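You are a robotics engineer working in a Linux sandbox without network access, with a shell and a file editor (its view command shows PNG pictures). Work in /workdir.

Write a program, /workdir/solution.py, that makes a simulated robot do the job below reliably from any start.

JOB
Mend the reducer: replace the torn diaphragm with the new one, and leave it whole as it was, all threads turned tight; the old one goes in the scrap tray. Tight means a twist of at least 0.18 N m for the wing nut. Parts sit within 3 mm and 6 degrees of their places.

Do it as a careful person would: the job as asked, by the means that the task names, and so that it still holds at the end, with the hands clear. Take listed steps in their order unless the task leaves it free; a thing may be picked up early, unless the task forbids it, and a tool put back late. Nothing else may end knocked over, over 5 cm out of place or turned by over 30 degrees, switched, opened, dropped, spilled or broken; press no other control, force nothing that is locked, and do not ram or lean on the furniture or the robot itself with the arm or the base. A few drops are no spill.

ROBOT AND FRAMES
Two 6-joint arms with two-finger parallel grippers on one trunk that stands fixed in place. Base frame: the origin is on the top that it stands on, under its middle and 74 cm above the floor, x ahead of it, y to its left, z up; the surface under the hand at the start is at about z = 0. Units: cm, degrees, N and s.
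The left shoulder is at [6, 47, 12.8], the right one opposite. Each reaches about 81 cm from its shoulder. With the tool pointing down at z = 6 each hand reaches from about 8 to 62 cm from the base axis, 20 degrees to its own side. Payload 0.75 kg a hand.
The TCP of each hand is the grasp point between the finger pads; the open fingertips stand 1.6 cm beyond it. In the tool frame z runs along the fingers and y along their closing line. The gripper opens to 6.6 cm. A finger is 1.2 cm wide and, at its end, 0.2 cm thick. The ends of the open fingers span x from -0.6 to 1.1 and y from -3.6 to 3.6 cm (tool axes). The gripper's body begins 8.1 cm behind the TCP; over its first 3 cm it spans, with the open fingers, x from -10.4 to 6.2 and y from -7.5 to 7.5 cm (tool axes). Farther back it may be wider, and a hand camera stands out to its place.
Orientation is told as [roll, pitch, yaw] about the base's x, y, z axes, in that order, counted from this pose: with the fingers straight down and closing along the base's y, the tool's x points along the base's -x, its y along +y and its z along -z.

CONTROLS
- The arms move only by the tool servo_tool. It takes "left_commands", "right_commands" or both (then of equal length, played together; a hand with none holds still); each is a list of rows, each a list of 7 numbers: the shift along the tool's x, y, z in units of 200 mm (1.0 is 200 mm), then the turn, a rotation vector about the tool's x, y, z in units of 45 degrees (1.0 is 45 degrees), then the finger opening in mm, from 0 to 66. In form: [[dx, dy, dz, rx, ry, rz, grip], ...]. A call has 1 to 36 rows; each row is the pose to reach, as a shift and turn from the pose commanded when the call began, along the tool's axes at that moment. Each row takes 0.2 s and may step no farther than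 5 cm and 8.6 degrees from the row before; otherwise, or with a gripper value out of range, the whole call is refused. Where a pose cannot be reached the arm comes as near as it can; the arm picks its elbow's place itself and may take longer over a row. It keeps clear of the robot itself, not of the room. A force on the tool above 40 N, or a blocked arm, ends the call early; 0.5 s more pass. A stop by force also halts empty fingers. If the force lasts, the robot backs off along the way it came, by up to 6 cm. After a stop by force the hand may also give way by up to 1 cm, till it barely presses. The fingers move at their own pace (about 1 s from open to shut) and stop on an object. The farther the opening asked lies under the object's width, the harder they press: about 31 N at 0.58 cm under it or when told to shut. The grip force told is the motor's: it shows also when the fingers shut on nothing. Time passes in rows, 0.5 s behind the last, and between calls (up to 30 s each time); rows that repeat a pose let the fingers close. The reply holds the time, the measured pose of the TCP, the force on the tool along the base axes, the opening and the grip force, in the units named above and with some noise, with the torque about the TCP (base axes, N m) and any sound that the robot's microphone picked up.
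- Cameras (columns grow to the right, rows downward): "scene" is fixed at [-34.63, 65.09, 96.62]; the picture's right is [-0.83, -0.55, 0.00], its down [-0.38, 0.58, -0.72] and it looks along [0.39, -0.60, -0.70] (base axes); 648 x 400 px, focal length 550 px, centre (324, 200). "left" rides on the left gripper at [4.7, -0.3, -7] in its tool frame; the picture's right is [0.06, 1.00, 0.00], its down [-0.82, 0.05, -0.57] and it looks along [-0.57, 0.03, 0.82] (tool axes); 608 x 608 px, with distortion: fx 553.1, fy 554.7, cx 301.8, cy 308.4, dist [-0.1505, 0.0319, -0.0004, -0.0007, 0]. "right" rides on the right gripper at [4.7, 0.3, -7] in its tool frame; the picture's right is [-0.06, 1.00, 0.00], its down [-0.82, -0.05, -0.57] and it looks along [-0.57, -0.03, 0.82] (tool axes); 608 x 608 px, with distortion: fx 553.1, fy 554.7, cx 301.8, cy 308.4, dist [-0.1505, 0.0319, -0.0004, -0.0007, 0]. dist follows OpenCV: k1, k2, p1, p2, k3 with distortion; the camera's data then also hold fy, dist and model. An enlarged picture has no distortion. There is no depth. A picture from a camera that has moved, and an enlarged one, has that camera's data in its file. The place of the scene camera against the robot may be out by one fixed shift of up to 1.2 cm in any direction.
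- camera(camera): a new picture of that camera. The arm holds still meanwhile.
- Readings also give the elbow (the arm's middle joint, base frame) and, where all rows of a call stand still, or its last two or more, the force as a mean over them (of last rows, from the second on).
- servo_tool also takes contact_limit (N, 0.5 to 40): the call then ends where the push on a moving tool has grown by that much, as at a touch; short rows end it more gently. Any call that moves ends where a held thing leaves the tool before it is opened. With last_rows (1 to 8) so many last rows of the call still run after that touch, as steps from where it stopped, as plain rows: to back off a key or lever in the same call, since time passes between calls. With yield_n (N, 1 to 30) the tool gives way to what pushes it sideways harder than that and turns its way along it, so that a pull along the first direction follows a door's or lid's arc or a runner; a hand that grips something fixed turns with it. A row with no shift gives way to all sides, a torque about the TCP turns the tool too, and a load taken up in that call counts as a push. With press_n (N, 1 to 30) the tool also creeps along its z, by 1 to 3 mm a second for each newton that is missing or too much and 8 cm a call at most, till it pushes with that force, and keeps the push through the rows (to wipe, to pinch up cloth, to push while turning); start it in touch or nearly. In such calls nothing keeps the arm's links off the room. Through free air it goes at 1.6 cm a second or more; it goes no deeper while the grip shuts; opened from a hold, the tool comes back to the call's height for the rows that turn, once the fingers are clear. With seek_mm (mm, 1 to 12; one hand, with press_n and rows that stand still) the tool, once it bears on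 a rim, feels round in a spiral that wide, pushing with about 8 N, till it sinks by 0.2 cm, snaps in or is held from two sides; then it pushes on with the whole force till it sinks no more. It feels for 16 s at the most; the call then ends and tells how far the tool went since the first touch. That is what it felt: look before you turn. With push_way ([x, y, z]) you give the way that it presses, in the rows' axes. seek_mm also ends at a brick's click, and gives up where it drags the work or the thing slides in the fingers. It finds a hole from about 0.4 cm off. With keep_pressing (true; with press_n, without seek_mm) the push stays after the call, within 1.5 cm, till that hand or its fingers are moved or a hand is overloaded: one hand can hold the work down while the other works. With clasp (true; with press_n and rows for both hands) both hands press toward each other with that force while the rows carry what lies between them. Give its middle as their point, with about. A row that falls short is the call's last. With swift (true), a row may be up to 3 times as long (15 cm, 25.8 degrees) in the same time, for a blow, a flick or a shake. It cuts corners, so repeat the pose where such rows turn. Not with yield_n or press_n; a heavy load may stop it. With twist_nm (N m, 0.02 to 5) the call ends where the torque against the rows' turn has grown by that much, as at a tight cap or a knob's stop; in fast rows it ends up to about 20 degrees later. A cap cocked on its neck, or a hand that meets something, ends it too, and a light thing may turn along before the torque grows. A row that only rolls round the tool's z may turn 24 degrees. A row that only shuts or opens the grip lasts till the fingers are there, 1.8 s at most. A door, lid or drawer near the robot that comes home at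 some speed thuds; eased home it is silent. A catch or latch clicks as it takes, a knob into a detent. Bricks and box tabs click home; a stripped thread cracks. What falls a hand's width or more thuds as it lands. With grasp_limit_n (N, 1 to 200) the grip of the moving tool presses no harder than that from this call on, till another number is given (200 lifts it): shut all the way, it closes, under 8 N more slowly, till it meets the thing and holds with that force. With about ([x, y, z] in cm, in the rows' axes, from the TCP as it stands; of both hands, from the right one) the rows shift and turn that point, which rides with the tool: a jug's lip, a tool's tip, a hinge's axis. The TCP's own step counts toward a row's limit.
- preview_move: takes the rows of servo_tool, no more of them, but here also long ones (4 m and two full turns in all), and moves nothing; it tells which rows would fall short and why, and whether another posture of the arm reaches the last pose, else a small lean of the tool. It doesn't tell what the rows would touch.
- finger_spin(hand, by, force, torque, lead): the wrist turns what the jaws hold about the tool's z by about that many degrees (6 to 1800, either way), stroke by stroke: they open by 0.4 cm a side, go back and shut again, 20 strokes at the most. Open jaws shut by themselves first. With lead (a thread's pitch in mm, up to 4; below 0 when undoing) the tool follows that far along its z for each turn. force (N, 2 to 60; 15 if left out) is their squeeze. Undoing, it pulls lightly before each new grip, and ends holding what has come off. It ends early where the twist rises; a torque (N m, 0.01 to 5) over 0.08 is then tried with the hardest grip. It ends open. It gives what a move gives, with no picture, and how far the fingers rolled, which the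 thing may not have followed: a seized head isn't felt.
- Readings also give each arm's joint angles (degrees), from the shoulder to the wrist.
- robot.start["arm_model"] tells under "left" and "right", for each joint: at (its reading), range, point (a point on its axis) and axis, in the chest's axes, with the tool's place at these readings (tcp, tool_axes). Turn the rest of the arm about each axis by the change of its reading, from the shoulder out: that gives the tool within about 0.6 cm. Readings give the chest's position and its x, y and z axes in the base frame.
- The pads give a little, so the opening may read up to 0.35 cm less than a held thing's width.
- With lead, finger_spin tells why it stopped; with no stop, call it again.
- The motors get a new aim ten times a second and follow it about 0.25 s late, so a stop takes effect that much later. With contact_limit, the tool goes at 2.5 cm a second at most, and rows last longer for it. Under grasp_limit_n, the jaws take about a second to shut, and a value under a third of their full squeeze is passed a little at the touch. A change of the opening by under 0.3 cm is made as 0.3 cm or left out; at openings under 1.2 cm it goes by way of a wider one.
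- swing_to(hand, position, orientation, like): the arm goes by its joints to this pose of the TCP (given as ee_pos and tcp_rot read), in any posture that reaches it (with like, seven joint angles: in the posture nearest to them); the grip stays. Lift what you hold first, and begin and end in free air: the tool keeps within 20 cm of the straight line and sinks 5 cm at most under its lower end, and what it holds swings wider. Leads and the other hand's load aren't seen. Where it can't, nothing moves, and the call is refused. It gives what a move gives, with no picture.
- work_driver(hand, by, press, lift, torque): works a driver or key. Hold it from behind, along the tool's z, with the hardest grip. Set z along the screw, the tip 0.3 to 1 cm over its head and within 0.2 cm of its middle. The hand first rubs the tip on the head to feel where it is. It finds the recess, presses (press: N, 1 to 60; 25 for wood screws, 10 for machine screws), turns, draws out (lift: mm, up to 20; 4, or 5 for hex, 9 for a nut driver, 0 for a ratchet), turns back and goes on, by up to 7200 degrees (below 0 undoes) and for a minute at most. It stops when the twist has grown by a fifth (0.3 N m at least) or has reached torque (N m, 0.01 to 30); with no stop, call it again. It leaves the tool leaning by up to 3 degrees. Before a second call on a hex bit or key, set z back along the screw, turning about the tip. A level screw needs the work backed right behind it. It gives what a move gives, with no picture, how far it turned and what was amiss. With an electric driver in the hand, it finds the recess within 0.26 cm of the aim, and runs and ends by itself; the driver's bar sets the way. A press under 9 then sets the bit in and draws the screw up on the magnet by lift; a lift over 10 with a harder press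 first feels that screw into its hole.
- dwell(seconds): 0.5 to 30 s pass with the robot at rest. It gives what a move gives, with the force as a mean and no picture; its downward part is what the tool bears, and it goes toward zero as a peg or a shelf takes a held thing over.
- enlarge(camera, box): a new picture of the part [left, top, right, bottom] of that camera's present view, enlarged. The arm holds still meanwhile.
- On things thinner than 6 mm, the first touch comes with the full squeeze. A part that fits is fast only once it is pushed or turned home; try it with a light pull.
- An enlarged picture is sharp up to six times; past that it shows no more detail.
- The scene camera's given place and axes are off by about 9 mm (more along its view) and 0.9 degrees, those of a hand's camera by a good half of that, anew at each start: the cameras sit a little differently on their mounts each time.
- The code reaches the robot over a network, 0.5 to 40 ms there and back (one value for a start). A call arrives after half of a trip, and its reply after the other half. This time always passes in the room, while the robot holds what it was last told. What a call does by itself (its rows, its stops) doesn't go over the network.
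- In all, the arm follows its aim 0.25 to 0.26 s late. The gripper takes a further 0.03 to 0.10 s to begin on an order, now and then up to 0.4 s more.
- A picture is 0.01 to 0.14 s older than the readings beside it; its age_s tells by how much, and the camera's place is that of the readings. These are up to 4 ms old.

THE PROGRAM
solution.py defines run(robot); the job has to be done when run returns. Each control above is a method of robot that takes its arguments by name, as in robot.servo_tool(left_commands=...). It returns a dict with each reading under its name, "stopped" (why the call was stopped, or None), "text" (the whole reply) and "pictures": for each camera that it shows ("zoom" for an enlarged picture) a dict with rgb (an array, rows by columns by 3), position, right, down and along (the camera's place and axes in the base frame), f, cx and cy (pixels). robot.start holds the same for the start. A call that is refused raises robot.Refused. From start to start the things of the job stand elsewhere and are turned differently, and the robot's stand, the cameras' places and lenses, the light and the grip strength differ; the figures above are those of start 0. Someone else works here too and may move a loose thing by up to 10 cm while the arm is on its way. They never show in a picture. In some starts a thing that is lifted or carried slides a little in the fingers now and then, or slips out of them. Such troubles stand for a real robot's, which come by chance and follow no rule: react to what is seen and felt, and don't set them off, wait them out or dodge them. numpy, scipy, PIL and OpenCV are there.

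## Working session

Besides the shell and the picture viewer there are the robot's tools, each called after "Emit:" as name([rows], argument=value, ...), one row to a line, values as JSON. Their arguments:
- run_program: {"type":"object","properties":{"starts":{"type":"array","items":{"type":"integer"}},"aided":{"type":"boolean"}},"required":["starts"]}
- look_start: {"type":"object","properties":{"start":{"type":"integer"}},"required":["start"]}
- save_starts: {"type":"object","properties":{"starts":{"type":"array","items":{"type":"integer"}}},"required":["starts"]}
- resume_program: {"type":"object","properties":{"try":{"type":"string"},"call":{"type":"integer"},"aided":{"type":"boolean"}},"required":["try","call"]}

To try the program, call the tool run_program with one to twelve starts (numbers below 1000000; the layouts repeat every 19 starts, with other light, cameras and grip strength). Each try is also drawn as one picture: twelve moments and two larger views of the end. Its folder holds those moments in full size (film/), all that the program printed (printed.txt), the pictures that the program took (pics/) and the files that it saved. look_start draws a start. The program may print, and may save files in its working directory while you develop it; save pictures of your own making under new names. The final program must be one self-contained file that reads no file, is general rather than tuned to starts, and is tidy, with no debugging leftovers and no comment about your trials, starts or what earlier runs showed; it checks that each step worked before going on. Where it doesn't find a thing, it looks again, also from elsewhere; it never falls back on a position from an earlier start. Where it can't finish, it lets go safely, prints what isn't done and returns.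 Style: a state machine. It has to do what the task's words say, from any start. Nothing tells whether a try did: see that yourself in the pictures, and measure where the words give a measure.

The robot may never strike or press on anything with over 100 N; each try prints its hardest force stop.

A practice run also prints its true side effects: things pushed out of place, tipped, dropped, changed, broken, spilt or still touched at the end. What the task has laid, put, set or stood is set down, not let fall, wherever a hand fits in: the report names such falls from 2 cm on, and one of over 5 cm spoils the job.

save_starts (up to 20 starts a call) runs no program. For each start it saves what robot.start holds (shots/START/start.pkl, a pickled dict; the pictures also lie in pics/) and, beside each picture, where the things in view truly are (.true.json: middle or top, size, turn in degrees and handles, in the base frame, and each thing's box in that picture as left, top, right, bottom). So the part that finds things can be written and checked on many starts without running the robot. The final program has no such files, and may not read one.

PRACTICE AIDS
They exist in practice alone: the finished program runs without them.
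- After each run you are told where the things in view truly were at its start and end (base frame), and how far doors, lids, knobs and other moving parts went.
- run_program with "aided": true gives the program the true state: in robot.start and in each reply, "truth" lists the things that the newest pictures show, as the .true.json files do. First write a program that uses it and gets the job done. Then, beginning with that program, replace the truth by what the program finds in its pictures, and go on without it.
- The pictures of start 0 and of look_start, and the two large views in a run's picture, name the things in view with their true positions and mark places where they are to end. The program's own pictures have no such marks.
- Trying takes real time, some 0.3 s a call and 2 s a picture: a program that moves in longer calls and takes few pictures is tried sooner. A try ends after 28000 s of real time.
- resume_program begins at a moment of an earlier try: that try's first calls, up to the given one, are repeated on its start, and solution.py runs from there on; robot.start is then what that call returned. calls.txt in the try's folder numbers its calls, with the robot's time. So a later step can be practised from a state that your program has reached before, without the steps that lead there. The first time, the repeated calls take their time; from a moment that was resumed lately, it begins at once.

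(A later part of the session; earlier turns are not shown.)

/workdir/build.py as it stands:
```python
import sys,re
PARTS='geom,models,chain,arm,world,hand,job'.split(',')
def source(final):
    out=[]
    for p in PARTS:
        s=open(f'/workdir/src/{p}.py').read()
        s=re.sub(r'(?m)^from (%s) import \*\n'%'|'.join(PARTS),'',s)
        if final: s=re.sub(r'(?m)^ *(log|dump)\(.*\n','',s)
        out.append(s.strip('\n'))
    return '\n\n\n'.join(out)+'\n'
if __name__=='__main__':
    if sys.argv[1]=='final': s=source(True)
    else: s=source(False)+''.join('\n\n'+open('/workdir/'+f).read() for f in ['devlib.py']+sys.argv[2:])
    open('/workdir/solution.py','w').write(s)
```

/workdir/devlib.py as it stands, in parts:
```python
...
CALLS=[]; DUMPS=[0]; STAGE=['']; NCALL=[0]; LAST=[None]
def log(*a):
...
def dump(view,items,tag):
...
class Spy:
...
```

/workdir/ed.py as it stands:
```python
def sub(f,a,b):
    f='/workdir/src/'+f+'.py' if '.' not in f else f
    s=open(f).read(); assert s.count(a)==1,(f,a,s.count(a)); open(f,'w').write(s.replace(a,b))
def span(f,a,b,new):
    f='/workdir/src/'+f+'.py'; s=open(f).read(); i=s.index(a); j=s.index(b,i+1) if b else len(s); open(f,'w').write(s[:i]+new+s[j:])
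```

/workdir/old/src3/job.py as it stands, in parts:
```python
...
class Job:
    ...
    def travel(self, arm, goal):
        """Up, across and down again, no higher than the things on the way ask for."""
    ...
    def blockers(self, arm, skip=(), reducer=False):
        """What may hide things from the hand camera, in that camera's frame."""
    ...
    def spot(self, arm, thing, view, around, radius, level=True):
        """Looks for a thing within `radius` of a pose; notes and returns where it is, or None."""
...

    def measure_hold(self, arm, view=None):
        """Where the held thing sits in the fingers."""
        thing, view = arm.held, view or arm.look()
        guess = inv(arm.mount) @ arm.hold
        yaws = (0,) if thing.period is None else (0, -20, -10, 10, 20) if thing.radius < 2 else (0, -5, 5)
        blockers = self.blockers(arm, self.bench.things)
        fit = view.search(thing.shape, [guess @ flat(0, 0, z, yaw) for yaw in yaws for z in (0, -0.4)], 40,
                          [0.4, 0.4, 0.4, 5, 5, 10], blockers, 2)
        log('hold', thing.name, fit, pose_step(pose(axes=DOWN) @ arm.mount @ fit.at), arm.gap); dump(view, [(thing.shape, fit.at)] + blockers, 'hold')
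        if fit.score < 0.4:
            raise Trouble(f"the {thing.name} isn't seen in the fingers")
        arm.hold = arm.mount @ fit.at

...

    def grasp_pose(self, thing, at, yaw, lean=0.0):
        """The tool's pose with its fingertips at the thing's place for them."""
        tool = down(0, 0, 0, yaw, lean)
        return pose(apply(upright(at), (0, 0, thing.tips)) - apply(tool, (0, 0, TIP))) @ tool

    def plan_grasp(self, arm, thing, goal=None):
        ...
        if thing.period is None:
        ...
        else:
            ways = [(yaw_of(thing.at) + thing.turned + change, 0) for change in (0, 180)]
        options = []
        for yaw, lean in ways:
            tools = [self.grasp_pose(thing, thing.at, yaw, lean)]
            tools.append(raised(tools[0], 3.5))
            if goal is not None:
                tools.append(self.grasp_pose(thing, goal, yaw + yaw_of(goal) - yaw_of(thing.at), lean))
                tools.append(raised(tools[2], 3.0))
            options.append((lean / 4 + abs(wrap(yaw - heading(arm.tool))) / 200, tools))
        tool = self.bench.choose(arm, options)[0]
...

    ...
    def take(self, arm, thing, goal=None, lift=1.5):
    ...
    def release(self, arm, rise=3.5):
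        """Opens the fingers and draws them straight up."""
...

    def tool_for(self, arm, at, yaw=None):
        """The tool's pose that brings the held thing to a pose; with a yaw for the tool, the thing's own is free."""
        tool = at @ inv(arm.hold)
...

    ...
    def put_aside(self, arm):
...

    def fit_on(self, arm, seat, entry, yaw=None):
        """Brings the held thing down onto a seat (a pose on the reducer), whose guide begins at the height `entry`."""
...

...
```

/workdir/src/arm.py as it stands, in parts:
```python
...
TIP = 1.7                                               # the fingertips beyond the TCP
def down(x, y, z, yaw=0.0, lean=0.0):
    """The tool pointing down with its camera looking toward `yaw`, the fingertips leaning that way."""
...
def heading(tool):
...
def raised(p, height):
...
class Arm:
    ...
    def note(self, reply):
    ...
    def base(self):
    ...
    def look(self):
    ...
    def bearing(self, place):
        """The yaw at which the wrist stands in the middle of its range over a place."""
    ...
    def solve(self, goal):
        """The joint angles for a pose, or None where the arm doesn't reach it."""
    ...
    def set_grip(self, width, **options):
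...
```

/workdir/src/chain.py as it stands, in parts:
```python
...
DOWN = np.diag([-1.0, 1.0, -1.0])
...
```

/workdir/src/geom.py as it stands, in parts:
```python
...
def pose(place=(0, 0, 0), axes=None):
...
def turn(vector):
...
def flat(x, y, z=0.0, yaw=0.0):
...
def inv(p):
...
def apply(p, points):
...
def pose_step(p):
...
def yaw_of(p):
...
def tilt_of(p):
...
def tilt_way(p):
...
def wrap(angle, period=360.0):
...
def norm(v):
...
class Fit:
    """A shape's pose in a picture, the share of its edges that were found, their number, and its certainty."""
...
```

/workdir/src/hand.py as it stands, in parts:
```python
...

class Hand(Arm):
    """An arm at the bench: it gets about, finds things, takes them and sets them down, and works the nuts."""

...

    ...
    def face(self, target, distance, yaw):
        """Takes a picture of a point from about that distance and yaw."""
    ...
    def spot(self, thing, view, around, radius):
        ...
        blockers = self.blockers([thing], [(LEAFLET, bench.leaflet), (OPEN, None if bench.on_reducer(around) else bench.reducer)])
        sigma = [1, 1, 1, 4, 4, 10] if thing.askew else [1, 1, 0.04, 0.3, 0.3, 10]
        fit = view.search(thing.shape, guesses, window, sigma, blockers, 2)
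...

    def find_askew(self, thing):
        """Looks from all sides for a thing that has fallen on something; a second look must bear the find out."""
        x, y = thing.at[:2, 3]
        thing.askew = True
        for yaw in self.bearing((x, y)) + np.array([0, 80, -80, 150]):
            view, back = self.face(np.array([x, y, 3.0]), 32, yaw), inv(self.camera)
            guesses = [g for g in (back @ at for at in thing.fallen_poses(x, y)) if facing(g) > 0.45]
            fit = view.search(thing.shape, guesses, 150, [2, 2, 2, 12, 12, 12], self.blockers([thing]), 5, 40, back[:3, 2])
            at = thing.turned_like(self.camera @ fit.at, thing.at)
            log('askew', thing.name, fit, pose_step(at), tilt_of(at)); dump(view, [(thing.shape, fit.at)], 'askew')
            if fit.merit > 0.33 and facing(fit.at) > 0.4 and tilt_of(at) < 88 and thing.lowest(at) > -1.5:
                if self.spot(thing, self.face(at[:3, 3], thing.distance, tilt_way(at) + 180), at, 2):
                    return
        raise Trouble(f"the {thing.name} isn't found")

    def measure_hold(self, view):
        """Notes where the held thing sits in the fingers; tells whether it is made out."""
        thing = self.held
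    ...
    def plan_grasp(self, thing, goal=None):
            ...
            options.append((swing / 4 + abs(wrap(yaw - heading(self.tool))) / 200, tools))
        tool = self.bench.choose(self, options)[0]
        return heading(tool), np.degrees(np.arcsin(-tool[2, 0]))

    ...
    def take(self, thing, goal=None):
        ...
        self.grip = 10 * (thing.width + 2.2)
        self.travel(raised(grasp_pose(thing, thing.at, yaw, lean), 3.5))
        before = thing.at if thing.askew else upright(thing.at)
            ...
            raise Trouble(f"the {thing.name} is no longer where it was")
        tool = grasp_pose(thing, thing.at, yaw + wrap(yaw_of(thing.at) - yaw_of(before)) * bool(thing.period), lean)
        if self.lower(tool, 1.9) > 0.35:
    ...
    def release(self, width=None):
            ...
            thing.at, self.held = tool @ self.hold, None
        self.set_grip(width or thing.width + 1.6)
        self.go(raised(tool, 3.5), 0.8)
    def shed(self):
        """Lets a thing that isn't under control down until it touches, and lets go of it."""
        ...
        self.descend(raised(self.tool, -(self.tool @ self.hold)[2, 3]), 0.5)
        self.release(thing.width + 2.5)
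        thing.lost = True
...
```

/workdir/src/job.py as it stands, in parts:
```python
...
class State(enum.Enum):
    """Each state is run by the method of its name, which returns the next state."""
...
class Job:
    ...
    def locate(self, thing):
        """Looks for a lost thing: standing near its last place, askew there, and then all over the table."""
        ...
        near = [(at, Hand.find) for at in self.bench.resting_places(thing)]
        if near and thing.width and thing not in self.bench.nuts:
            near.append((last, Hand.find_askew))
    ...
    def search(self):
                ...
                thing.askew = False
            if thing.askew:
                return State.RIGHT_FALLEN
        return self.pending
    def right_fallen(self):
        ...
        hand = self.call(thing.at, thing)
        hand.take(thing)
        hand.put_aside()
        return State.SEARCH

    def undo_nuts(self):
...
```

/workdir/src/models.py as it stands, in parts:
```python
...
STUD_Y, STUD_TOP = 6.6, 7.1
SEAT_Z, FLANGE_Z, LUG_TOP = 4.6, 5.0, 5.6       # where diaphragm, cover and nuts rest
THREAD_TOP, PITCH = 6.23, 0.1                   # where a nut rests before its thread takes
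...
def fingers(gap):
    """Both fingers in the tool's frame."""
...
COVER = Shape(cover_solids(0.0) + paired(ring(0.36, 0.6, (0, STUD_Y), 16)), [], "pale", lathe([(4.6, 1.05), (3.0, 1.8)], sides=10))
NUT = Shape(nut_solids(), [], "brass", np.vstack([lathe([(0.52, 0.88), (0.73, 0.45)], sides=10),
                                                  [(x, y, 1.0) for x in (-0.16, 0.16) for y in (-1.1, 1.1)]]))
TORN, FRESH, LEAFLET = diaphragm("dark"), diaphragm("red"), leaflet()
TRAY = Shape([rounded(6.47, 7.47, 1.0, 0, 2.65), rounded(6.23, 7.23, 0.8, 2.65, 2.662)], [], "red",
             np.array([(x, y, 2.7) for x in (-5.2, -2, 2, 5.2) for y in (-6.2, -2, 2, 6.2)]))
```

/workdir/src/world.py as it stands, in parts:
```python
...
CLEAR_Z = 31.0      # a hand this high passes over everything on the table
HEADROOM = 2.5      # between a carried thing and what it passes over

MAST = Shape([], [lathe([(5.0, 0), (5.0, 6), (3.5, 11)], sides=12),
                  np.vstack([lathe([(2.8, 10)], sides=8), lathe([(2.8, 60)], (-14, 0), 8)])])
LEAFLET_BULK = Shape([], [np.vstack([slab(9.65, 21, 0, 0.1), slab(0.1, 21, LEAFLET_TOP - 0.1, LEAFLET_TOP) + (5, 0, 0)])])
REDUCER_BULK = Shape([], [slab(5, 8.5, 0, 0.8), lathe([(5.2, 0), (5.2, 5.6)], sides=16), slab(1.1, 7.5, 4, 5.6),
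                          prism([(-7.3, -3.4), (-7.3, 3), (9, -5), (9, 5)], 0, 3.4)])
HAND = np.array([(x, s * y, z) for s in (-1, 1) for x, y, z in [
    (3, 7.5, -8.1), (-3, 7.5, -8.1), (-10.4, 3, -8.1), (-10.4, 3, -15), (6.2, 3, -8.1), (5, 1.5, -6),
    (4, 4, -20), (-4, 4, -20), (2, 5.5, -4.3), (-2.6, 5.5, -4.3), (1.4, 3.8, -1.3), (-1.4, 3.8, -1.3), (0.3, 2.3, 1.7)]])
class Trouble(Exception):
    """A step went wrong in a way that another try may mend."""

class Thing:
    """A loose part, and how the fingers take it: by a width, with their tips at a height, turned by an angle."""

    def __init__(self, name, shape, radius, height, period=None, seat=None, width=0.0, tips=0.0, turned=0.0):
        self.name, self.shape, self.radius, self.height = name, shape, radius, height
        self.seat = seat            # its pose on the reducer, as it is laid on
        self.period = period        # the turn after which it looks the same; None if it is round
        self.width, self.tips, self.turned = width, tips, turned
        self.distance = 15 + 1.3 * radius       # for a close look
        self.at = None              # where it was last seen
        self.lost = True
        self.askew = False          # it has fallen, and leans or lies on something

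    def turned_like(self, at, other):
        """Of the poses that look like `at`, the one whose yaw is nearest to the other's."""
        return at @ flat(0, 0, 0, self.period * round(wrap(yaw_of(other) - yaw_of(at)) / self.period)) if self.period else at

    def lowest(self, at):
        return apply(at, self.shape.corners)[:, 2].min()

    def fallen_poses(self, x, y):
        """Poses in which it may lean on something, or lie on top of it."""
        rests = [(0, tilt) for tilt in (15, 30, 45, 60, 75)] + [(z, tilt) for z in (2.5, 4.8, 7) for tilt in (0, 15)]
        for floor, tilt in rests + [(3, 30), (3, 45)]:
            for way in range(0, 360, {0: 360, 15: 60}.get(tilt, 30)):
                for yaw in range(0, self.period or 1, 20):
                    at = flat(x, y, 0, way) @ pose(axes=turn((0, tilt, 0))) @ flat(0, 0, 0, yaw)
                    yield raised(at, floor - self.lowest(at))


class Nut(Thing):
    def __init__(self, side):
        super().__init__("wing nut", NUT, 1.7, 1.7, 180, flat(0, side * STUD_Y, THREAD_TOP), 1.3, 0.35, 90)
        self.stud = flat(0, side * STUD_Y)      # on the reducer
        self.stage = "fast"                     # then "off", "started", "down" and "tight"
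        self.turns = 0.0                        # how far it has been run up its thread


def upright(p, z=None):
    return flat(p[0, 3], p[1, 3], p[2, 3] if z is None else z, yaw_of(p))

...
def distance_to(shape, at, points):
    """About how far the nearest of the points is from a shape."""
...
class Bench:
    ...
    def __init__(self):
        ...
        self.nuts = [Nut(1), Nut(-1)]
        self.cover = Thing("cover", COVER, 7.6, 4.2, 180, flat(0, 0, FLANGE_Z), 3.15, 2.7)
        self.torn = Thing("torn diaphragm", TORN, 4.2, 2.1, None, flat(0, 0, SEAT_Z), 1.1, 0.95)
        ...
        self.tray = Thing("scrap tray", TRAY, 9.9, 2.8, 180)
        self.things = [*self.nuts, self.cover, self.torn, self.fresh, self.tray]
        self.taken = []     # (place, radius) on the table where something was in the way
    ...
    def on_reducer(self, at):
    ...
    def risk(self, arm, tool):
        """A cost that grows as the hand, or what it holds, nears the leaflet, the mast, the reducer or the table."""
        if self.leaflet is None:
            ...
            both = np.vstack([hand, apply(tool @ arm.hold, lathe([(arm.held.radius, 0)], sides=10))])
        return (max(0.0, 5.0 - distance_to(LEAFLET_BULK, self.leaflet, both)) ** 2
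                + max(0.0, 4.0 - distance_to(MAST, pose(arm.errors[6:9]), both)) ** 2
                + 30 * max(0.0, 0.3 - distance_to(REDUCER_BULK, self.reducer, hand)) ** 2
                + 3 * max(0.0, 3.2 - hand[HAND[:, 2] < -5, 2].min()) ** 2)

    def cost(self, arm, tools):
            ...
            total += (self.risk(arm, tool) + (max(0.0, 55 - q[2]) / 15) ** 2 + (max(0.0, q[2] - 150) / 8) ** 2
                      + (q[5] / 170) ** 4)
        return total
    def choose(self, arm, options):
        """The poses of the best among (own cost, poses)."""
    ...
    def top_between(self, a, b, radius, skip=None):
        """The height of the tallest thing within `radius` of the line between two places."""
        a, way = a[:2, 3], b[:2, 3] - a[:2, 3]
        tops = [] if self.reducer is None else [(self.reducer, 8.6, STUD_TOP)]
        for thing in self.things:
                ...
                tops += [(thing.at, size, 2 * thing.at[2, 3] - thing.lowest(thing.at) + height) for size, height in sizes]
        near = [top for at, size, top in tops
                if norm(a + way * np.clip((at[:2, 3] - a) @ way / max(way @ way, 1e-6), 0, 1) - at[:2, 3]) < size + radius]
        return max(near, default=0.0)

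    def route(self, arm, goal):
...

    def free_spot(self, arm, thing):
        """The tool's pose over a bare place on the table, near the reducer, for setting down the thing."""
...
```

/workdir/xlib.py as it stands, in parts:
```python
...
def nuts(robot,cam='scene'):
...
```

View /workdir/tmp/m.png

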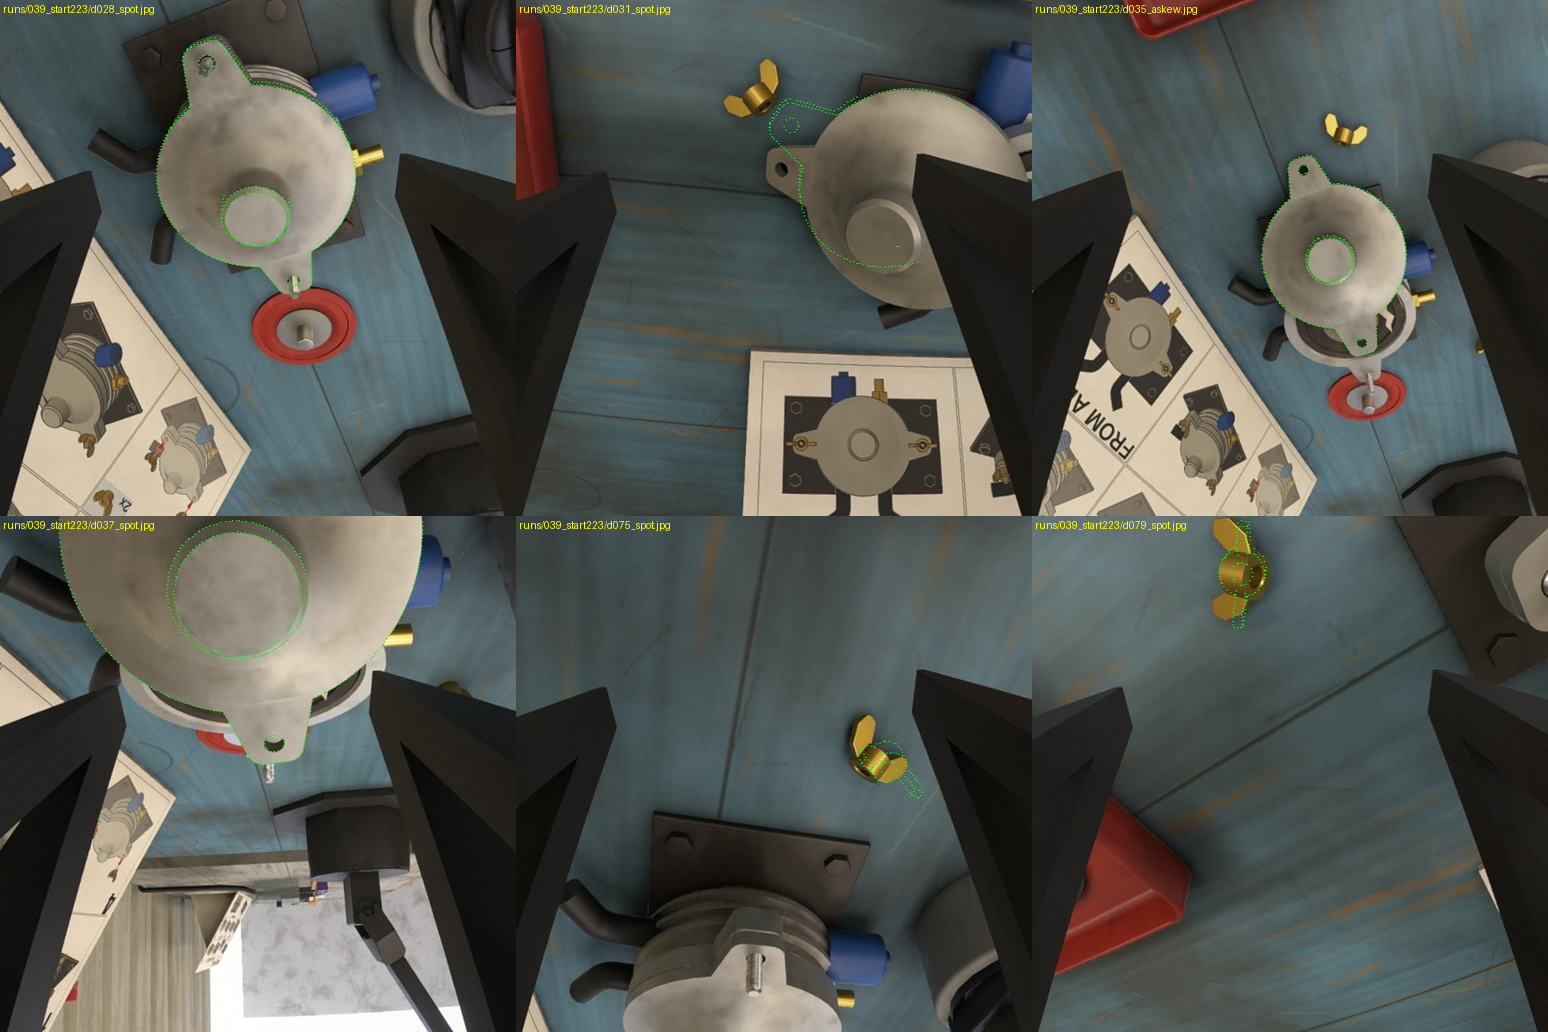

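```bash
cd /workdir && cp -r src old/src6 && python3 - <<'E'
from ed import *
span('world','class Thing:','def tool_for(','''class Thing:
    """A loose part, and what is known of it."""

    name = shape = None
    radius = height = 0.0
    period = None                   # the turn after which it looks the same; None if it is round
    seat = None                     # its pose on the reducer, as it is laid on
    width = tips = turned = 0.0     # the fingers take it by a width, their tips at a height, turned by an angle
    rests = ()                      # (height of its lowest point, tilt) after a fall

    def __init__(self):
        self.at = None              # where it was last seen
        self.lost = True
        self.askew = False          # it has fallen, and doesn't stand flat

    @property
    def distance(self):
        """The camera's distance for a close look."""
        return 15 + 1.3 * self.radius

    def lowest(self, at):
        return apply(at, self.shape.corners)[:, 2].min()

    def turned_like(self, at, other):
        """Of the poses that look like `at`, the one whose yaw is nearest to the other's."""
        if self.period is None:
            return at
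        return at @ flat(0, 0, 0, self.period * round(wrap(yaw_of(other) - yaw_of(at)) / self.period))

    def fallen_poses(self, x, y):
        for floor, tilt in self.rests:
            for way in range(0, 360, {0: 360, 15: 60}.get(tilt, 30)):
                for yaw in range(0, self.period or 1, 20):
                    at = flat(x, y, 0, way) @ pose(axes=turn((0, tilt, 0))) @ flat(0, 0, 0, yaw)
                    yield raised(at, floor - self.lowest(at))

    def plain(self, at):
        """Whether a pose in the camera's frame shows enough of the thing to tell it by."""
        return -at[:3, 2] @ at[:3, 3] > 0.42 * norm(at[:3, 3])

    def grasp(self, yaw, lean):
        """The tool's pose with its fingertips at the thing's place for them."""
        tool = down(0, 0, 0, yaw, lean)
        return pose(apply(self.at, (0, 0, self.tips)) - apply(tool, (0, 0, TIP))) @ tool

    def ways(self, bearing):
        """(cost, yaw, lean) of the grasps that serve for it."""
        if not self.askew:
            if self.period:
                return [(0, yaw_of(self.at) + self.turned + change, 0) for change in (0, 180)]
            return [(lean / 4, bearing + change, lean) for change in range(-165, 166, 15) for lean in (0, 12, 24)]
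        ways = []
        for yaw, lean in itertools.product(tilt_way(self.at) + np.arange(0, 360, 15), range(-36, 49, 12)):
            _, across, along = self.at[:3, 2] @ down(0, 0, 0, yaw, lean)[:3, :3]
            swing = np.degrees(np.arccos(min(-along, 1.0)))
            if abs(across) < 0.13 and swing < 42:
                ways.append((swing / 4, yaw, lean))
        return ways


class Tray(Thing):
    name, shape, radius, height, period = "scrap tray", TRAY, 9.9, 2.8, 180


class Cover(Thing):
    name, shape, radius, height, period = "cover", COVER, 7.6, 4.2, 180
    seat, width, tips, rests = flat(0, 0, FLANGE_Z), 3.15, 2.7, LEANING


class Diaphragm(Thing):
    radius, height = 4.2, 2.1
    seat, width, tips, rests = flat(0, 0, SEAT_Z), 1.1, 0.95, LEANING

    def __init__(self, name, shape):
        super().__init__()
        self.name, self.shape = name, shape


class Nut(Thing):
    """It is taken by its hub, but by the tips of its wings when it lies on its side."""

    name, shape, radius, height, period = "wing nut", NUT, 1.7, 1.7, 180
    turned, rests = 90, ((0, 90), (0, 124))
    LEANS = 50, -42     # of the hand, as it takes a lying nut and as it stands it up

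    def __init__(self, side):
        super().__init__()
        self.stud = flat(0, side * STUD_Y)      # on the reducer
        self.seat = raised(self.stud, THREAD_TOP)
        self.stage = "fast"                     # then "off", "started", "down" and "tight"
        self.turns = 0.0                        # how far it has been run up its thread

    @property
    def width(self):
        return 3.0 if self.askew else 1.3

    @property
    def tips(self):
        return 0.6 if self.askew else 0.35

    def fallen_poses(self, x, y):
        for (floor, tilt), way in itertools.product(self.rests, range(0, 360, 10)):
            at = flat(x, y, 0, way) @ pose(axes=turn((0, tilt, 0)))
            yield raised(at, floor - self.lowest(at))

    def plain(self, at):
        return True

    def grasp(self, yaw, lean):
        tool = super().grasp(yaw, lean)
        if self.askew:
            return raised(tool, self.lowest(self.at) - apply(tool, fingers(0).corners)[:, 2].min())
        return tool

    def ways(self, bearing):
        if self.askew:
            return [(0, tilt_way(self.at) + 180, self.LEANS[0]), (4, tilt_way(self.at) + 180, 0)]
        return super().ways(bearing)


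def upright(p, z=None):
    return flat(p[0, 3], p[1, 3], p[2, 3] if z is None else z, yaw_of(p))


def apart(a, b):
    return norm(a[:2, 3] - b[:2, 3])


def off_line(place, a, b):
    """How far a place on the table is from the line between two poses."""
    way, place = b[:2, 3] - a[:2, 3], place[:2] - a[:2, 3]
    return norm(place - way * np.clip(place @ way / max(way @ way, 1e-6), 0, 1))


''')
sub('world','''HEADROOM = 2.5      # between a carried thing and what it passes over
''','''HEADROOM = 2.5      # between a carried thing and what it passes over
LEANING = [(0, 15), (0, 30), (0, 45), (0, 60), (0, 75), (3, 30), (3, 45), *itertools.product((2.5, 4.8, 7), (0, 15))]
''')
span('world','        self.cover = Thing("cover"','        self.things =','''        self.cover, self.tray = Cover(), Tray()
        self.torn, self.fresh = Diaphragm("torn diaphragm", TORN), Diaphragm("new diaphragm", FRESH)
''')
sub('world','''        return (max(0.0, 5.0 - distance_to(LEAFLET_BULK''','''        low = [pose(point) for point in hand[(HAND[:, 2] < -5) & (hand[:, 2] < 6)]]
        return (max(0.0, 5.0 - distance_to(LEAFLET_BULK''')
sub('world','''                + 3 * max(0.0, 3.2 - hand[HAND[:, 2] < -5, 2].min()) ** 2)''','''                + sum(3 * max(0.0, self.top_between(p, p, 3.0, arm.held) + 1.0 - p[2, 3]) ** 2 for p in low))''')
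sub('world','''nears the leaflet, the mast, the reducer or the table."""''','''nears the leaflet, the mast or the things on the table."""''')
sub('world','''                      + (q[5] / 170) ** 4)''','''                      + (max(0.0, 20 - q[4]) / 8) ** 2 + (q[5] / 170) ** 4)''')
sub('world','''        a, way = a[:2, 3], b[:2, 3] - a[:2, 3]
        tops =''','''        tops =''')
sub('world','''        near = [top for at, size, top in tops
                if norm(a + way * np.clip((at[:2, 3] - a) @ way / max(way @ way, 1e-6), 0, 1) - at[:2, 3]) < size + radius]
        return max(near, default=0.0)
''','''        return max((top for at, size, top in tops if off_line(at[:, 3], a, b) < size + radius), default=0.0)
''')
span('world','    def free_spot(self',None,'''    def bare_places(self, arm, thing):
        """(cost, x, y) of the best bare places for a thing: near the reducer, and off the ways that parts are carried."""
        loose = [t for t in self.things if t is not thing and t.at is not None and not self.on_reducer(t.at)]
        others = [(t.at[:2, 3], t.radius + 10 * t.lost) for t in loose]
        others += [(arm.base, 14.0), (arm.base - (12, 0), 10.0), (arm.errors[6:8], 5.5), *self.taken]
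        ranked = []
        for x, y in itertools.product(np.arange(-4.0, 44.0, 2.0), np.arange(-60.0, 14.0, 2.0)):
            place = np.array([arm.base[0] + x, arm.base[1] + arm.sign * y, 0.5])
            room = min(*(norm(place[:2] - middle) - size for middle, size in others),
                       distance_to(REDUCER_BULK, self.reducer, [place]),
                       distance_to(LEAFLET_BULK, self.leaflet, [place]) - 2) - thing.radius
            if room > 1.0:
                reach = np.hypot(x, y)
                under = [min(off_line(place, t.at, self.reducer), off_line(t.at[:, 3], pose(place), self.reducer)) for t in loose]
                ranked.append((max(0.0, 5.5 - room) ** 2 + norm(place[:2] - self.reducer[:2, 3]) / 6
                               + max(0.0, reach - 42) / 4 + max(0.0, 22 - reach) / 2
                               + sum(max(0.0, thing.radius + 8 - gap) / 2 for gap in under), *place[:2]))
        return sorted(ranked)

    def free_spot(self, arm, thing):
        """The tool's pose over a bare place, for setting down the thing."""
        hold = arm.hold if thing is arm.held else inv(down(0, 0, thing.tips + TIP))
        return self.choose(arm, [(own, [tool_for(hold, flat(x, y), arm.bearing((x, y)) + change)])
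                                 for own, x, y in self.bare_places(arm, thing)[:25] for change in (-90, -45, 0, 45, 90)])[0]
''')
# hand
span('hand','def grasp_pose(','class Hand(','')
span('hand','    def find_askew(self','    def measure_hold(self','''    def find_askew(self, thing):
        """Looks from all sides for a thing that has fallen and doesn't stand flat; a second look must bear it out."""
        x, y = thing.at[:2, 3]
        thing.askew = True
        for yaw in self.bearing((x, y)) + np.array([0, 80, -80, 150]):
            view, back = self.face(np.array([x, y, thing.radius / 2]), thing.distance + 8, yaw), inv(self.camera)
            guesses = [g for g in (back @ at for at in thing.fallen_poses(x, y)) if thing.plain(g)]
            sigma, shrink = np.repeat([thing.radius / 4, 12], 3), 2 + int(thing.radius / 2.5)
            fit = view.search(thing.shape, guesses, 170, sigma, self.blockers([thing]), shrink, 40, back[:3, 2])
            at = thing.turned_like(self.camera @ fit.at, thing.at)
            log('askew', thing.name, fit, pose_step(at), tilt_of(at)); dump(view, [(thing.shape, fit.at)], 'askew')
            if fit.merit > 0.33 and thing.plain(fit.at) and thing.lowest(at) > -1.5:
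                if self.spot(thing, self.face(at[:3, 3], thing.distance, tilt_way(at) + 180), at, 2):
                    return
        raise Trouble(f"the {thing.name} isn't found")

''')
sub('hand','''        sigma = [1, 1, 1, 4, 4, 10] if thing.askew''','''        sigma = np.repeat([thing.radius / 8, 6], 3) if thing.askew''')
span('hand','        if thing.askew:\n            ways =','        tool = self.bench.choose(self, options)[0]\n        return heading','''        options = []
        for cost, yaw, lean in thing.ways(self.bearing(thing.at[:, 3])):
            tools = [thing.grasp(yaw, lean)]
            if goal is not None:
                tools.append(tool_for(inv(tools[0]) @ thing.at, goal, None if thing.period else self.bearing(goal[:, 3])))
            tools += [raised(t, STUD_TOP + HEADROOM - thing.lowest(at)) for t, at in zip(tools, (thing.at, goal))]
            options.append((cost + abs(wrap(yaw - heading(self.tool))) / 200, tools))
''')
sub('hand','self.travel(raised(grasp_pose(thing, thing.at, yaw, lean), 3.5))','self.travel(thing.grasp(yaw, lean) @ pose((0, 0, -3.5)))')
sub('hand','tool = grasp_pose(thing, thing.at, yaw + wrap(','tool = thing.grasp(yaw + wrap(')
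sub('hand','self.set_grip(width or thing.width + 1.6)','self.set_grip(width or self.gap + 1.6)')
sub('hand','self.release(thing.width + 2.5)','self.release(self.gap + 2.5)')
sub('hand','''    def fit_on(self''','''    def stand_up(self, nut):
        """Takes a lying nut aslant and tips it onto its hub; if there is no room to lean, it is only moved to where there is."""
        self.take(nut)
        aslant = tilt_of(self.tool @ pose(axes=DOWN)) > 25
        options = [(own, [down(x, y, 2.3, yaw, lean) for lean in (0, *Nut.LEANS)])
                   for own, x, y in self.bench.bare_places(self, nut)[:120:2] for yaw in range(0, 360, 30)]
        self.travel(raised(self.bench.choose(self, options)[-aslant], 1.5))
        self.shed()

    def fit_on(self''')
sub('hand','''        aslant = tilt_of(self.tool @ pose(axes=DOWN)) > 25
''','''        aslant = abs(self.tool[2, 0]) > 0.4
''')
sub('hand','''        self.travel(raised(self.bench.choose(self, options)[-aslant], 1.5))
''','''        level, _, tipped = self.bench.choose(self, options)
        self.travel(raised(tipped if aslant else level, 1.5))
''')
sub('job','if near and thing.width and thing not in self.bench.nuts:','if near and thing.rests:')
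sub('job','''        hand.take(thing)
        hand.put_aside()
        return State.SEARCH
''','''        if thing not in self.bench.nuts:
            hand.take(thing)
            hand.put_aside()
            return State.SEARCH
        hand.stand_up(thing)
        if not self.locate(thing) or thing.askew:
            raise Trouble("a wing nut doesn't stand yet")
        return State.SEARCH
''')
E
cat > e8.py <<'E'
def run(robot):
    d='/workdir/runs/'+RUN
    old=pickle.load(open(d+'/calls.pkl','rb'))[1]
    spy=Spy(robot); spy.start={**old,**robot.start}
    S=[]; f=open(d+'/states.pkl','rb')
    try:
        while True: S.append(pickle.load(f))
    except EOFError: pass
    s=[s for s in S if s['call']==CALL][-1]
    job=Job(spy); b=job.bench
    b.reducer,b.leaflet,b.taken=s['reducer'],s['leaflet'],s['taken']
    for t,v in zip(b.things,s['things']): vars(t).update(v)
    for h,v in zip(job.hands,s['hands']):
        ff=v.pop('ff'); held=v.pop('held'); vars(h).update(v); h.held=None if held is None else b.things[held]
        h.finger_fit=Fit(ff['at'],ff['score'],ff['count'],ff['info'])
    Job.clear_view=lambda self: (setattr(self,'pending',State[s['pending']]),State[s['state']])[1]
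    try: job.run()
    finally: pickle.dump((CALLS,{k:v for k,v in spy.start.items() if k!='pictures'}),open('calls.pkl','wb')); log('end',LAST[0].get('time'))
E
(echo "RUN,CALL='039_start223',550"; cat e8.py) > tmp/e.py; python3 build.py dev tmp/e.py; python3 - <<'E'
import sys; sys.path.insert(0,'/workdir/src')
from job import *
n=Nut(1)
for t in range(84,135,4):
    at=pose(axes=turn((0,t,0))); print(t, [round(apply(at,(0,0,z))[2]-n.lowest(at),3) for z in (0.6,0.7,0.835)])
E
```

```text
84 [np.float64(0.759), np.float64(0.769), np.float64(0.783)]
88 [np.float64(0.721), np.float64(0.724), np.float64(0.729)]
92 [np.float64(0.708), np.float64(0.705), np.float64(0.7)]
96 [np.float64(0.722), np.float64(0.712), np.float64(0.698)]
100 [np.float64(0.733), np.float64(0.715), np.float64(0.692)]
104 [np.float64(0.74), np.float64(0.715), np.float64(0.683)]
108 [np.float64(0.743), np.float64(0.712), np.float64(0.67)]
112 [np.float64(0.743), np.float64(0.705), np.float64(0.655)]
116 [np.float64(0.739), np.float64(0.695), np.float64(0.636)]
120 [np.float64(0.731), np.float64(0.681), np.float64(0.614)]
124 [np.float64(0.72), np.float64(0.664), np.float64(0.589)]
128 [np.float64(0.769), np.float64(0.708), np.float64(0.624)]
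132 [np.float64(0.82), np.float64(0.753), np.float64(0.663)]
```

Emit:
resume_program(try="039_start223", call=550)

```text
start 223: the program ran to its end; ended at 1652 s after 363 calls; force stops 0; side effects: none; picture: runs/040_start223/film.png
truly, at the start (base frame, cm): new diaphragm middle [16.0, 19.6, 1.1], turned -42.0 degrees; reducer cover middle [14.5, 4.0, 7.1], turned -90.0 degrees; wing nut middle [14.5, 10.6, 6.5], turned -90.0 degrees; wing nut middle [14.5, -2.6, 6.5], turned -90.0 degrees; scrap top [14.5, -27.0, 0.4], turned -90.0 degrees; leaflet middle [36.6, 13.5, 13.3], turned -87.0 degrees; scrap tray middle [14.5, -27.0, 1.4], turned -90.0 degrees
truly, at the end (base frame, cm): reducer cover middle [14.5, 4.0, 7.1], turned -90.0 degrees; wing nut middle [14.5, 10.6, 6.5], turned -48.0 degrees; wing nut middle [32.0, -22.5, 0.6], turned -151.0 degrees; torn diaphragm middle [14.7, -27.0, 1.5], turned -59.0 degrees; scrap top [14.5, -26.9, 0.4], turned -90.0 degrees; scrap tray middle [14.5, -26.9, 1.4], turned -90.0 degrees; leaflet middle [36.6, 13.5, 13.3], turned -87.0 degrees
Trouble in the step 'set a fallen thing down flat': a wing nut doesn't stand yet
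Trouble in the step 'set a fallen thing down flat': a wing nut doesn't stand yet
Trouble in the step 'set a fallen thing down flat': a wing nut doesn't stand yet
Trouble in the step 'set a fallen thing down flat': a wing nut doesn't stand yet
Trouble in the step 'set a fallen thing down flat': a wing nut doesn't stand yet
Trouble in the step 'set a fallen thing down flat': a wing nut doesn't stand yet
Trouble in the step 'set a fallen thing down flat': a wing nut doesn't stand yet
Not done: put the wing nuts on their studs; run the wing nuts down; turn the wing nuts tight
```

```bash
cd /workdir; cut -c1-150 runs/040_start223/log.txt | head -44; ls runs/040_start223 | head -40 | tr '\n' ' '
```

```text
[0 c0] ===== CLEAR_VIEW
[0 c0] ===== SEARCH
[0 c3] spot wing nut 0.27/136/c1.0 [11.8  -8.51  0.    0.    0.   49.02]
[1 c6] spot wing nut 0.32/64/c0.8 [11.95 -8.35  0.   -0.   -0.   13.9 ]
[2 c8] spot wing nut 0.37/57/c0.8 [11.84 -8.49  0.    0.    0.    2.07]
[3 c10] spot wing nut 0.34/58/c0.8 [11.98 -8.75  0.   -0.    0.   61.84]
[4 c13] askew wing nut 0.77/79/c1.0 [  12.06   -8.18    1.02   55.86 -111.22   27.46] 122.24
[5 c15] spot wing nut 0.57/101/c1.0 [  12.15   -8.      0.85   54.43 -112.75   27.  ]
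[6 c15] ===== RIGHT_FALLEN
[6 c18] spot wing nut 0.63/141/c1.0 [  12.03   -8.08    1.11   53.77 -112.89   29.14]
[7 c28] hold wing nut 0.69/179/c1.0 [   0.34   -0.02   -0.68   -2.16 -121.87   -0.85] 3.08
[8 c41] spot wing nut 0.24/120/c0.7 [ 32.47 -22.04  -0.    -0.01   0.    47.49]
[9 c43] spot wing nut 0.35/66/c0.8 [ 32.62 -22.04   0.    -0.     0.    96.15]
[10 c45] spot wing nut 0.35/56/c0.9 [ 32.59 -22.17   0.     0.     0.   -52.11]
[11 c47] spot wing nut 0.34/64/c0.8 [ 32.58 -22.3   -0.    -0.     0.   -51.35]
[12 c50] askew wing nut 0.75/75/c1.0 [  32.57  -22.51    1.03  -66.31 -107.85  -34.26] 123.03
[13 c52] spot wing nut 0.76/110/c1.0 [  32.61  -22.26    1.23  -65.74 -108.16  -33.63]
[14 c52] TROUBLE a wing nut doesn't stand yet
[14 c52] ===== RECOVER
[14 c55] ===== SEARCH
[14 c57] spot wing nut 0.25/125/c0.7 [ 32.4  -21.91  -0.     0.01  -0.   -11.41]
[15 c59] spot wing nut 0.34/61/c0.8 [ 32.63 -22.01  -0.    -0.     0.    60.56]
[16 c61] spot wing nut 0.34/62/c0.9 [ 32.43 -22.14   0.    -0.    -0.   111.56]
[17 c63] spot wing nut 0.38/64/c1.0 [ 32.62 -22.01  -0.    -0.    -0.   -49.46]
[18 c66] askew wing nut 0.77/75/c1.0 [  32.63  -22.47    0.95  -65.74 -108.44  -34.03] 123.26
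[19 c68] spot wing nut 0.77/108/c1.0 [  32.62  -22.29    1.21  -65.34 -108.54  -34.51]
[20 c68] ===== RIGHT_FALLEN
[20 c71] spot wing nut 0.69/134/c1.0 [  32.57  -22.31    1.11  -64.92 -108.53  -34.08]
[21 c82] hold wing nut 0.67/176/c1.0 [   0.43   -0.02   -0.69   -6.94 -122.71    2.57] 3.06
[22 c93] spot wing nut 0.25/122/c0.7 [ 32.43 -22.04  -0.    -0.01  -0.    48.85]
[23 c95] spot wing nut 0.33/59/c0.8 [ 32.56 -21.9   -0.    -0.    -0.    -9.14]
[24 c97] spot wing nut 0.34/66/c0.8 [ 32.13 -22.2   -0.     0.    -0.   102.14]
[25 c99] spot wing nut 0.39/64/c1.0 [ 32.51 -22.01  -0.    -0.    -0.   -55.05]
[26 c102] askew wing nut 0.76/73/c1.0 [  32.56  -22.48    1.04  -66.89 -107.83  -34.66] 123.21
[27 c104] spot wing nut 0.77/109/c1.0 [  32.56  -22.27    1.24  -66.34 -108.04  -34.18]
[28 c104] TROUBLE a wing nut doesn't stand yet
[28 c104] ===== RECOVER
[28 c107] ===== SEARCH
[28 c109] spot wing nut 0.24/119/c0.7 [ 32.41 -22.04  -0.    -0.01   0.01  46.67]
[29 c111] spot wing nut 0.33/61/c0.8 [ 32.6  -22.04  -0.    -0.     0.    59.09]
[30 c113] spot wing nut 0.35/63/c0.9 [ 32.36 -22.15   0.    -0.    -0.   110.77]
[31 c115] spot wing nut 0.34/63/c1.0 [ 32.52 -22.05  -0.     0.    -0.   -59.3 ]
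[32 c117] askew wing nut 0.75/73/c1.0 [  32.55  -22.48    0.97  -66.39 -107.6   -34.6 ] 122.80
[33 c119] spot wing nut 0.75/109/c1.0 [  32.54  -22.28    1.23  -66.13 -107.9   -34.36]
calls.pkl calls.txt d000_spot.jpg d001_spot.jpg d002_spot.jpg d003_spot.jpg d004_askew.jpg d005_spot.jpg d006_spot.jpg d007_hold.jpg d008_spot.jpg d009_spot.jpg d010_spot.jpg d011_spot.jpg d012_askew.jpg d013_spot.jpg d014_spot.jpg d015_spot.jpg d016_spot.jpg d017_spot.jpg d018_askew.jpg d019_spot.jpg d020_spot.jpg d021_hold.jpg d022_spot.jpg d023_spot.jpg d024_spot.jpg d025_spot.jpg d026_askew.jpg d027_spot.jpg d028_spot.jpg d029_spot.jpg d030_spot.jpg d031_spot.jpg d032_askew.jpg d033_spot.jpg d034_spot.jpg d035_hold.jpg d036_spot.jpg d037_spot.jpg 
```

```bash
cd /workdir && cat > t26.py <<'E'
from dev import *
from job import *
np.set_printoptions(suppress=True,precision=1,linewidth=220)
def states(run):
    S=[]; f=open(f'/workdir/runs/{run}/states.pkl','rb')
    try:
        while True: S.append(pickle.load(f))
    except EOFError: return S
class R: pass
def job_at(run,call):
    r=R(); C,r.start=pickle.load(open(f'/workdir/runs/{run}/calls.pkl','rb'))
    s=[s for s in states(run) if s['call']==call][-1]
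    job=Job(r); b=job.bench
    b.reducer,b.leaflet,b.taken=s['reducer'],s['leaflet'],s['taken']
    for t,v in zip(b.things,s['things']): vars(t).update(v)
    for h,v in zip(job.hands,s['hands']):
        ff=v.pop('ff'); held=v.pop('held'); vars(h).update(v); h.held=None if held is None else b.things[held]
        rep=[c[2] for c in C if c[0]<=call]
        if rep: h.note(rep[-1])
    return job
if __name__=='__main__':
    job=job_at('040_start223',68); b=job.bench; h=job.hands[1]; nut=b.nuts[1]
    print(tilt_way(nut.at),h.bearing(nut.at[:,3]))
    for c,yaw,lean in nut.ways(0):
        t=nut.grasp(yaw,lean)
        for p in (t,raised(t,9.6),down(*t[:2,3],2.3,yaw,lean),down(*t[:2,3],2.3,yaw,-42)): print(lean,p[:3,3],h.solve(p),'%.1f %.1f'%(b.risk(h,p),b.cost(h,[p])))
E
python3 t26.py; python3 mont.py tmp/m.png 4 0.6 runs/040_start223/d0{04,05,06,07}_*.jpg
```

```text
118.80329325895843 41.97485056265901
50 [ 31.7 -20.7   1.9] [ 64.9  31.8 100.8 -37.4  84.6 145.1] 2.9 3.5
50 [ 31.7 -20.7  11.5] [ 64.9  21.2  96.8 -37.2  96.1 136.1] 2.9 3.3
50 [ 31.7 -20.7   2.3] [ 64.9  31.2 100.7 -37.3  85.1 144.7] 2.9 3.5
50 [ 31.7 -20.7   2.3] [ 22.9  17.8 120.1  52.   60.3  51.3] 0.0 0.0
0 [ 32.4 -21.8   1.9] [ 42.7  12.6 116.1   1.2  51.7 105.3] 0.0 0.1
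0 [ 32.4 -21.8  11.5] [ 42.7   3.2 107.7   1.2  69.4 105.3] 0.0 0.1
0 [ 32.4 -21.8   2.3] [ 42.7  12.  115.8   1.2  52.5 105.3] 0.0 0.1
0 [ 32.4 -21.8   2.3] [ 20.8  18.  119.7  50.9  61.5  50.3] 0.0 0.0
```

View /workdir/tmp/m.png

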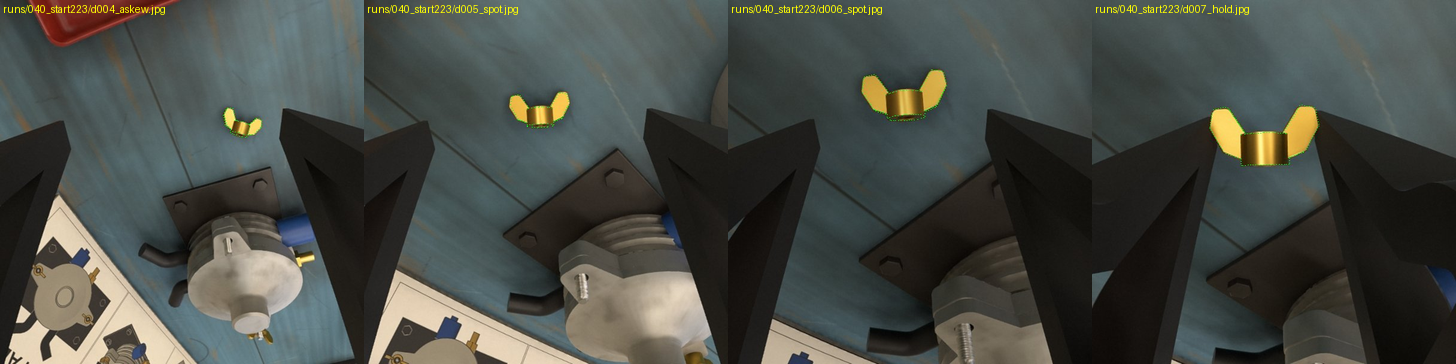

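```bash
cd /workdir && python3 - <<'E'
from ed import *
sub('world','(4, tilt_way(self.at) + 180, 0)]','(8, tilt_way(self.at) + 180, 0)]')
sub('hand','options = [(own, [down(x, y, 2.3, yaw, lean)','options = [(own / 8, [down(x, y, 2.3, yaw, lean)')
sub('world','return raised(tool, self.lowest(self.at) - apply','return raised(tool, self.lowest(self.at) - 0.05 - apply')
E
python3 - <<'E'
from t26 import *
import time
job=job_at('040_start223',68); b=job.bench; h=job.hands[1]; nut=b.nuts[1]
t=time.time()
o=[(own / 8, [down(x, y, 2.3, yaw, lean) for lean in (0, *Nut.LEANS)]) for own, x, y in b.bare_places(h, nut)[:120:2] for yaw in range(0, 360, 30)]
print(time.time()-t); c=b.choose(h,o); print(time.time()-t,c[0][:3,3],heading(c[0]),b.cost(h,c),[h.solve(p) for p in c])
E
python3 build.py dev tmp/e.py
```

```text
0.10150289535522461
3.9849421977996826 [ 32.3 -25.9   2.3] 119.99999999999999 0.5198440370650023 [array([ 37.5,   8. , 121.8,   1. ,  50.5, -81. ]), array([  11.3,   20.5,  121.2,   52.2,   70. , -140.4]), array([ 58.5,  21. , 114.5, -37.2,  72.8, -38.4])]
```

Emit:
resume_program(try="039_start223", call=550)

```text
start 223: the program ran to its end; ended at 1477 s after 270 calls; force stops 0; side effects: none; picture: runs/041_start223/film.png
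truly, at the start (base frame, cm): new diaphragm middle [16.0, 19.6, 1.1], turned -42.0 degrees; reducer cover middle [14.5, 4.0, 7.1], turned -90.0 degrees; wing nut middle [14.5, 10.6, 6.5], turned -90.0 degrees; wing nut middle [14.5, -2.6, 6.5], turned -90.0 degrees; scrap top [14.5, -27.0, 0.4], turned -90.0 degrees; leaflet middle [36.6, 13.5, 13.3], turned -87.0 degrees; scrap tray middle [14.5, -27.0, 1.4], turned -90.0 degrees
truly, at the end (base frame, cm): reducer cover middle [14.5, 4.0, 7.1], turned -90.0 degrees; wing nut middle [14.5, 10.6, 6.5], turned -65.0 degrees; wing nut middle [14.5, -2.6, 6.5], turned 63.0 degrees; torn diaphragm middle [14.7, -27.0, 1.5], turned -59.0 degrees; scrap top [14.5, -26.9, 0.4], turned -90.0 degrees; scrap tray middle [14.5, -26.9, 1.4], turned -90.0 degrees; leaflet middle [36.6, 13.5, 13.3], turned -87.0 degrees
Trouble in the step 'set a fallen thing down flat': a wing nut doesn't stand yet
The reducer is mended.
```

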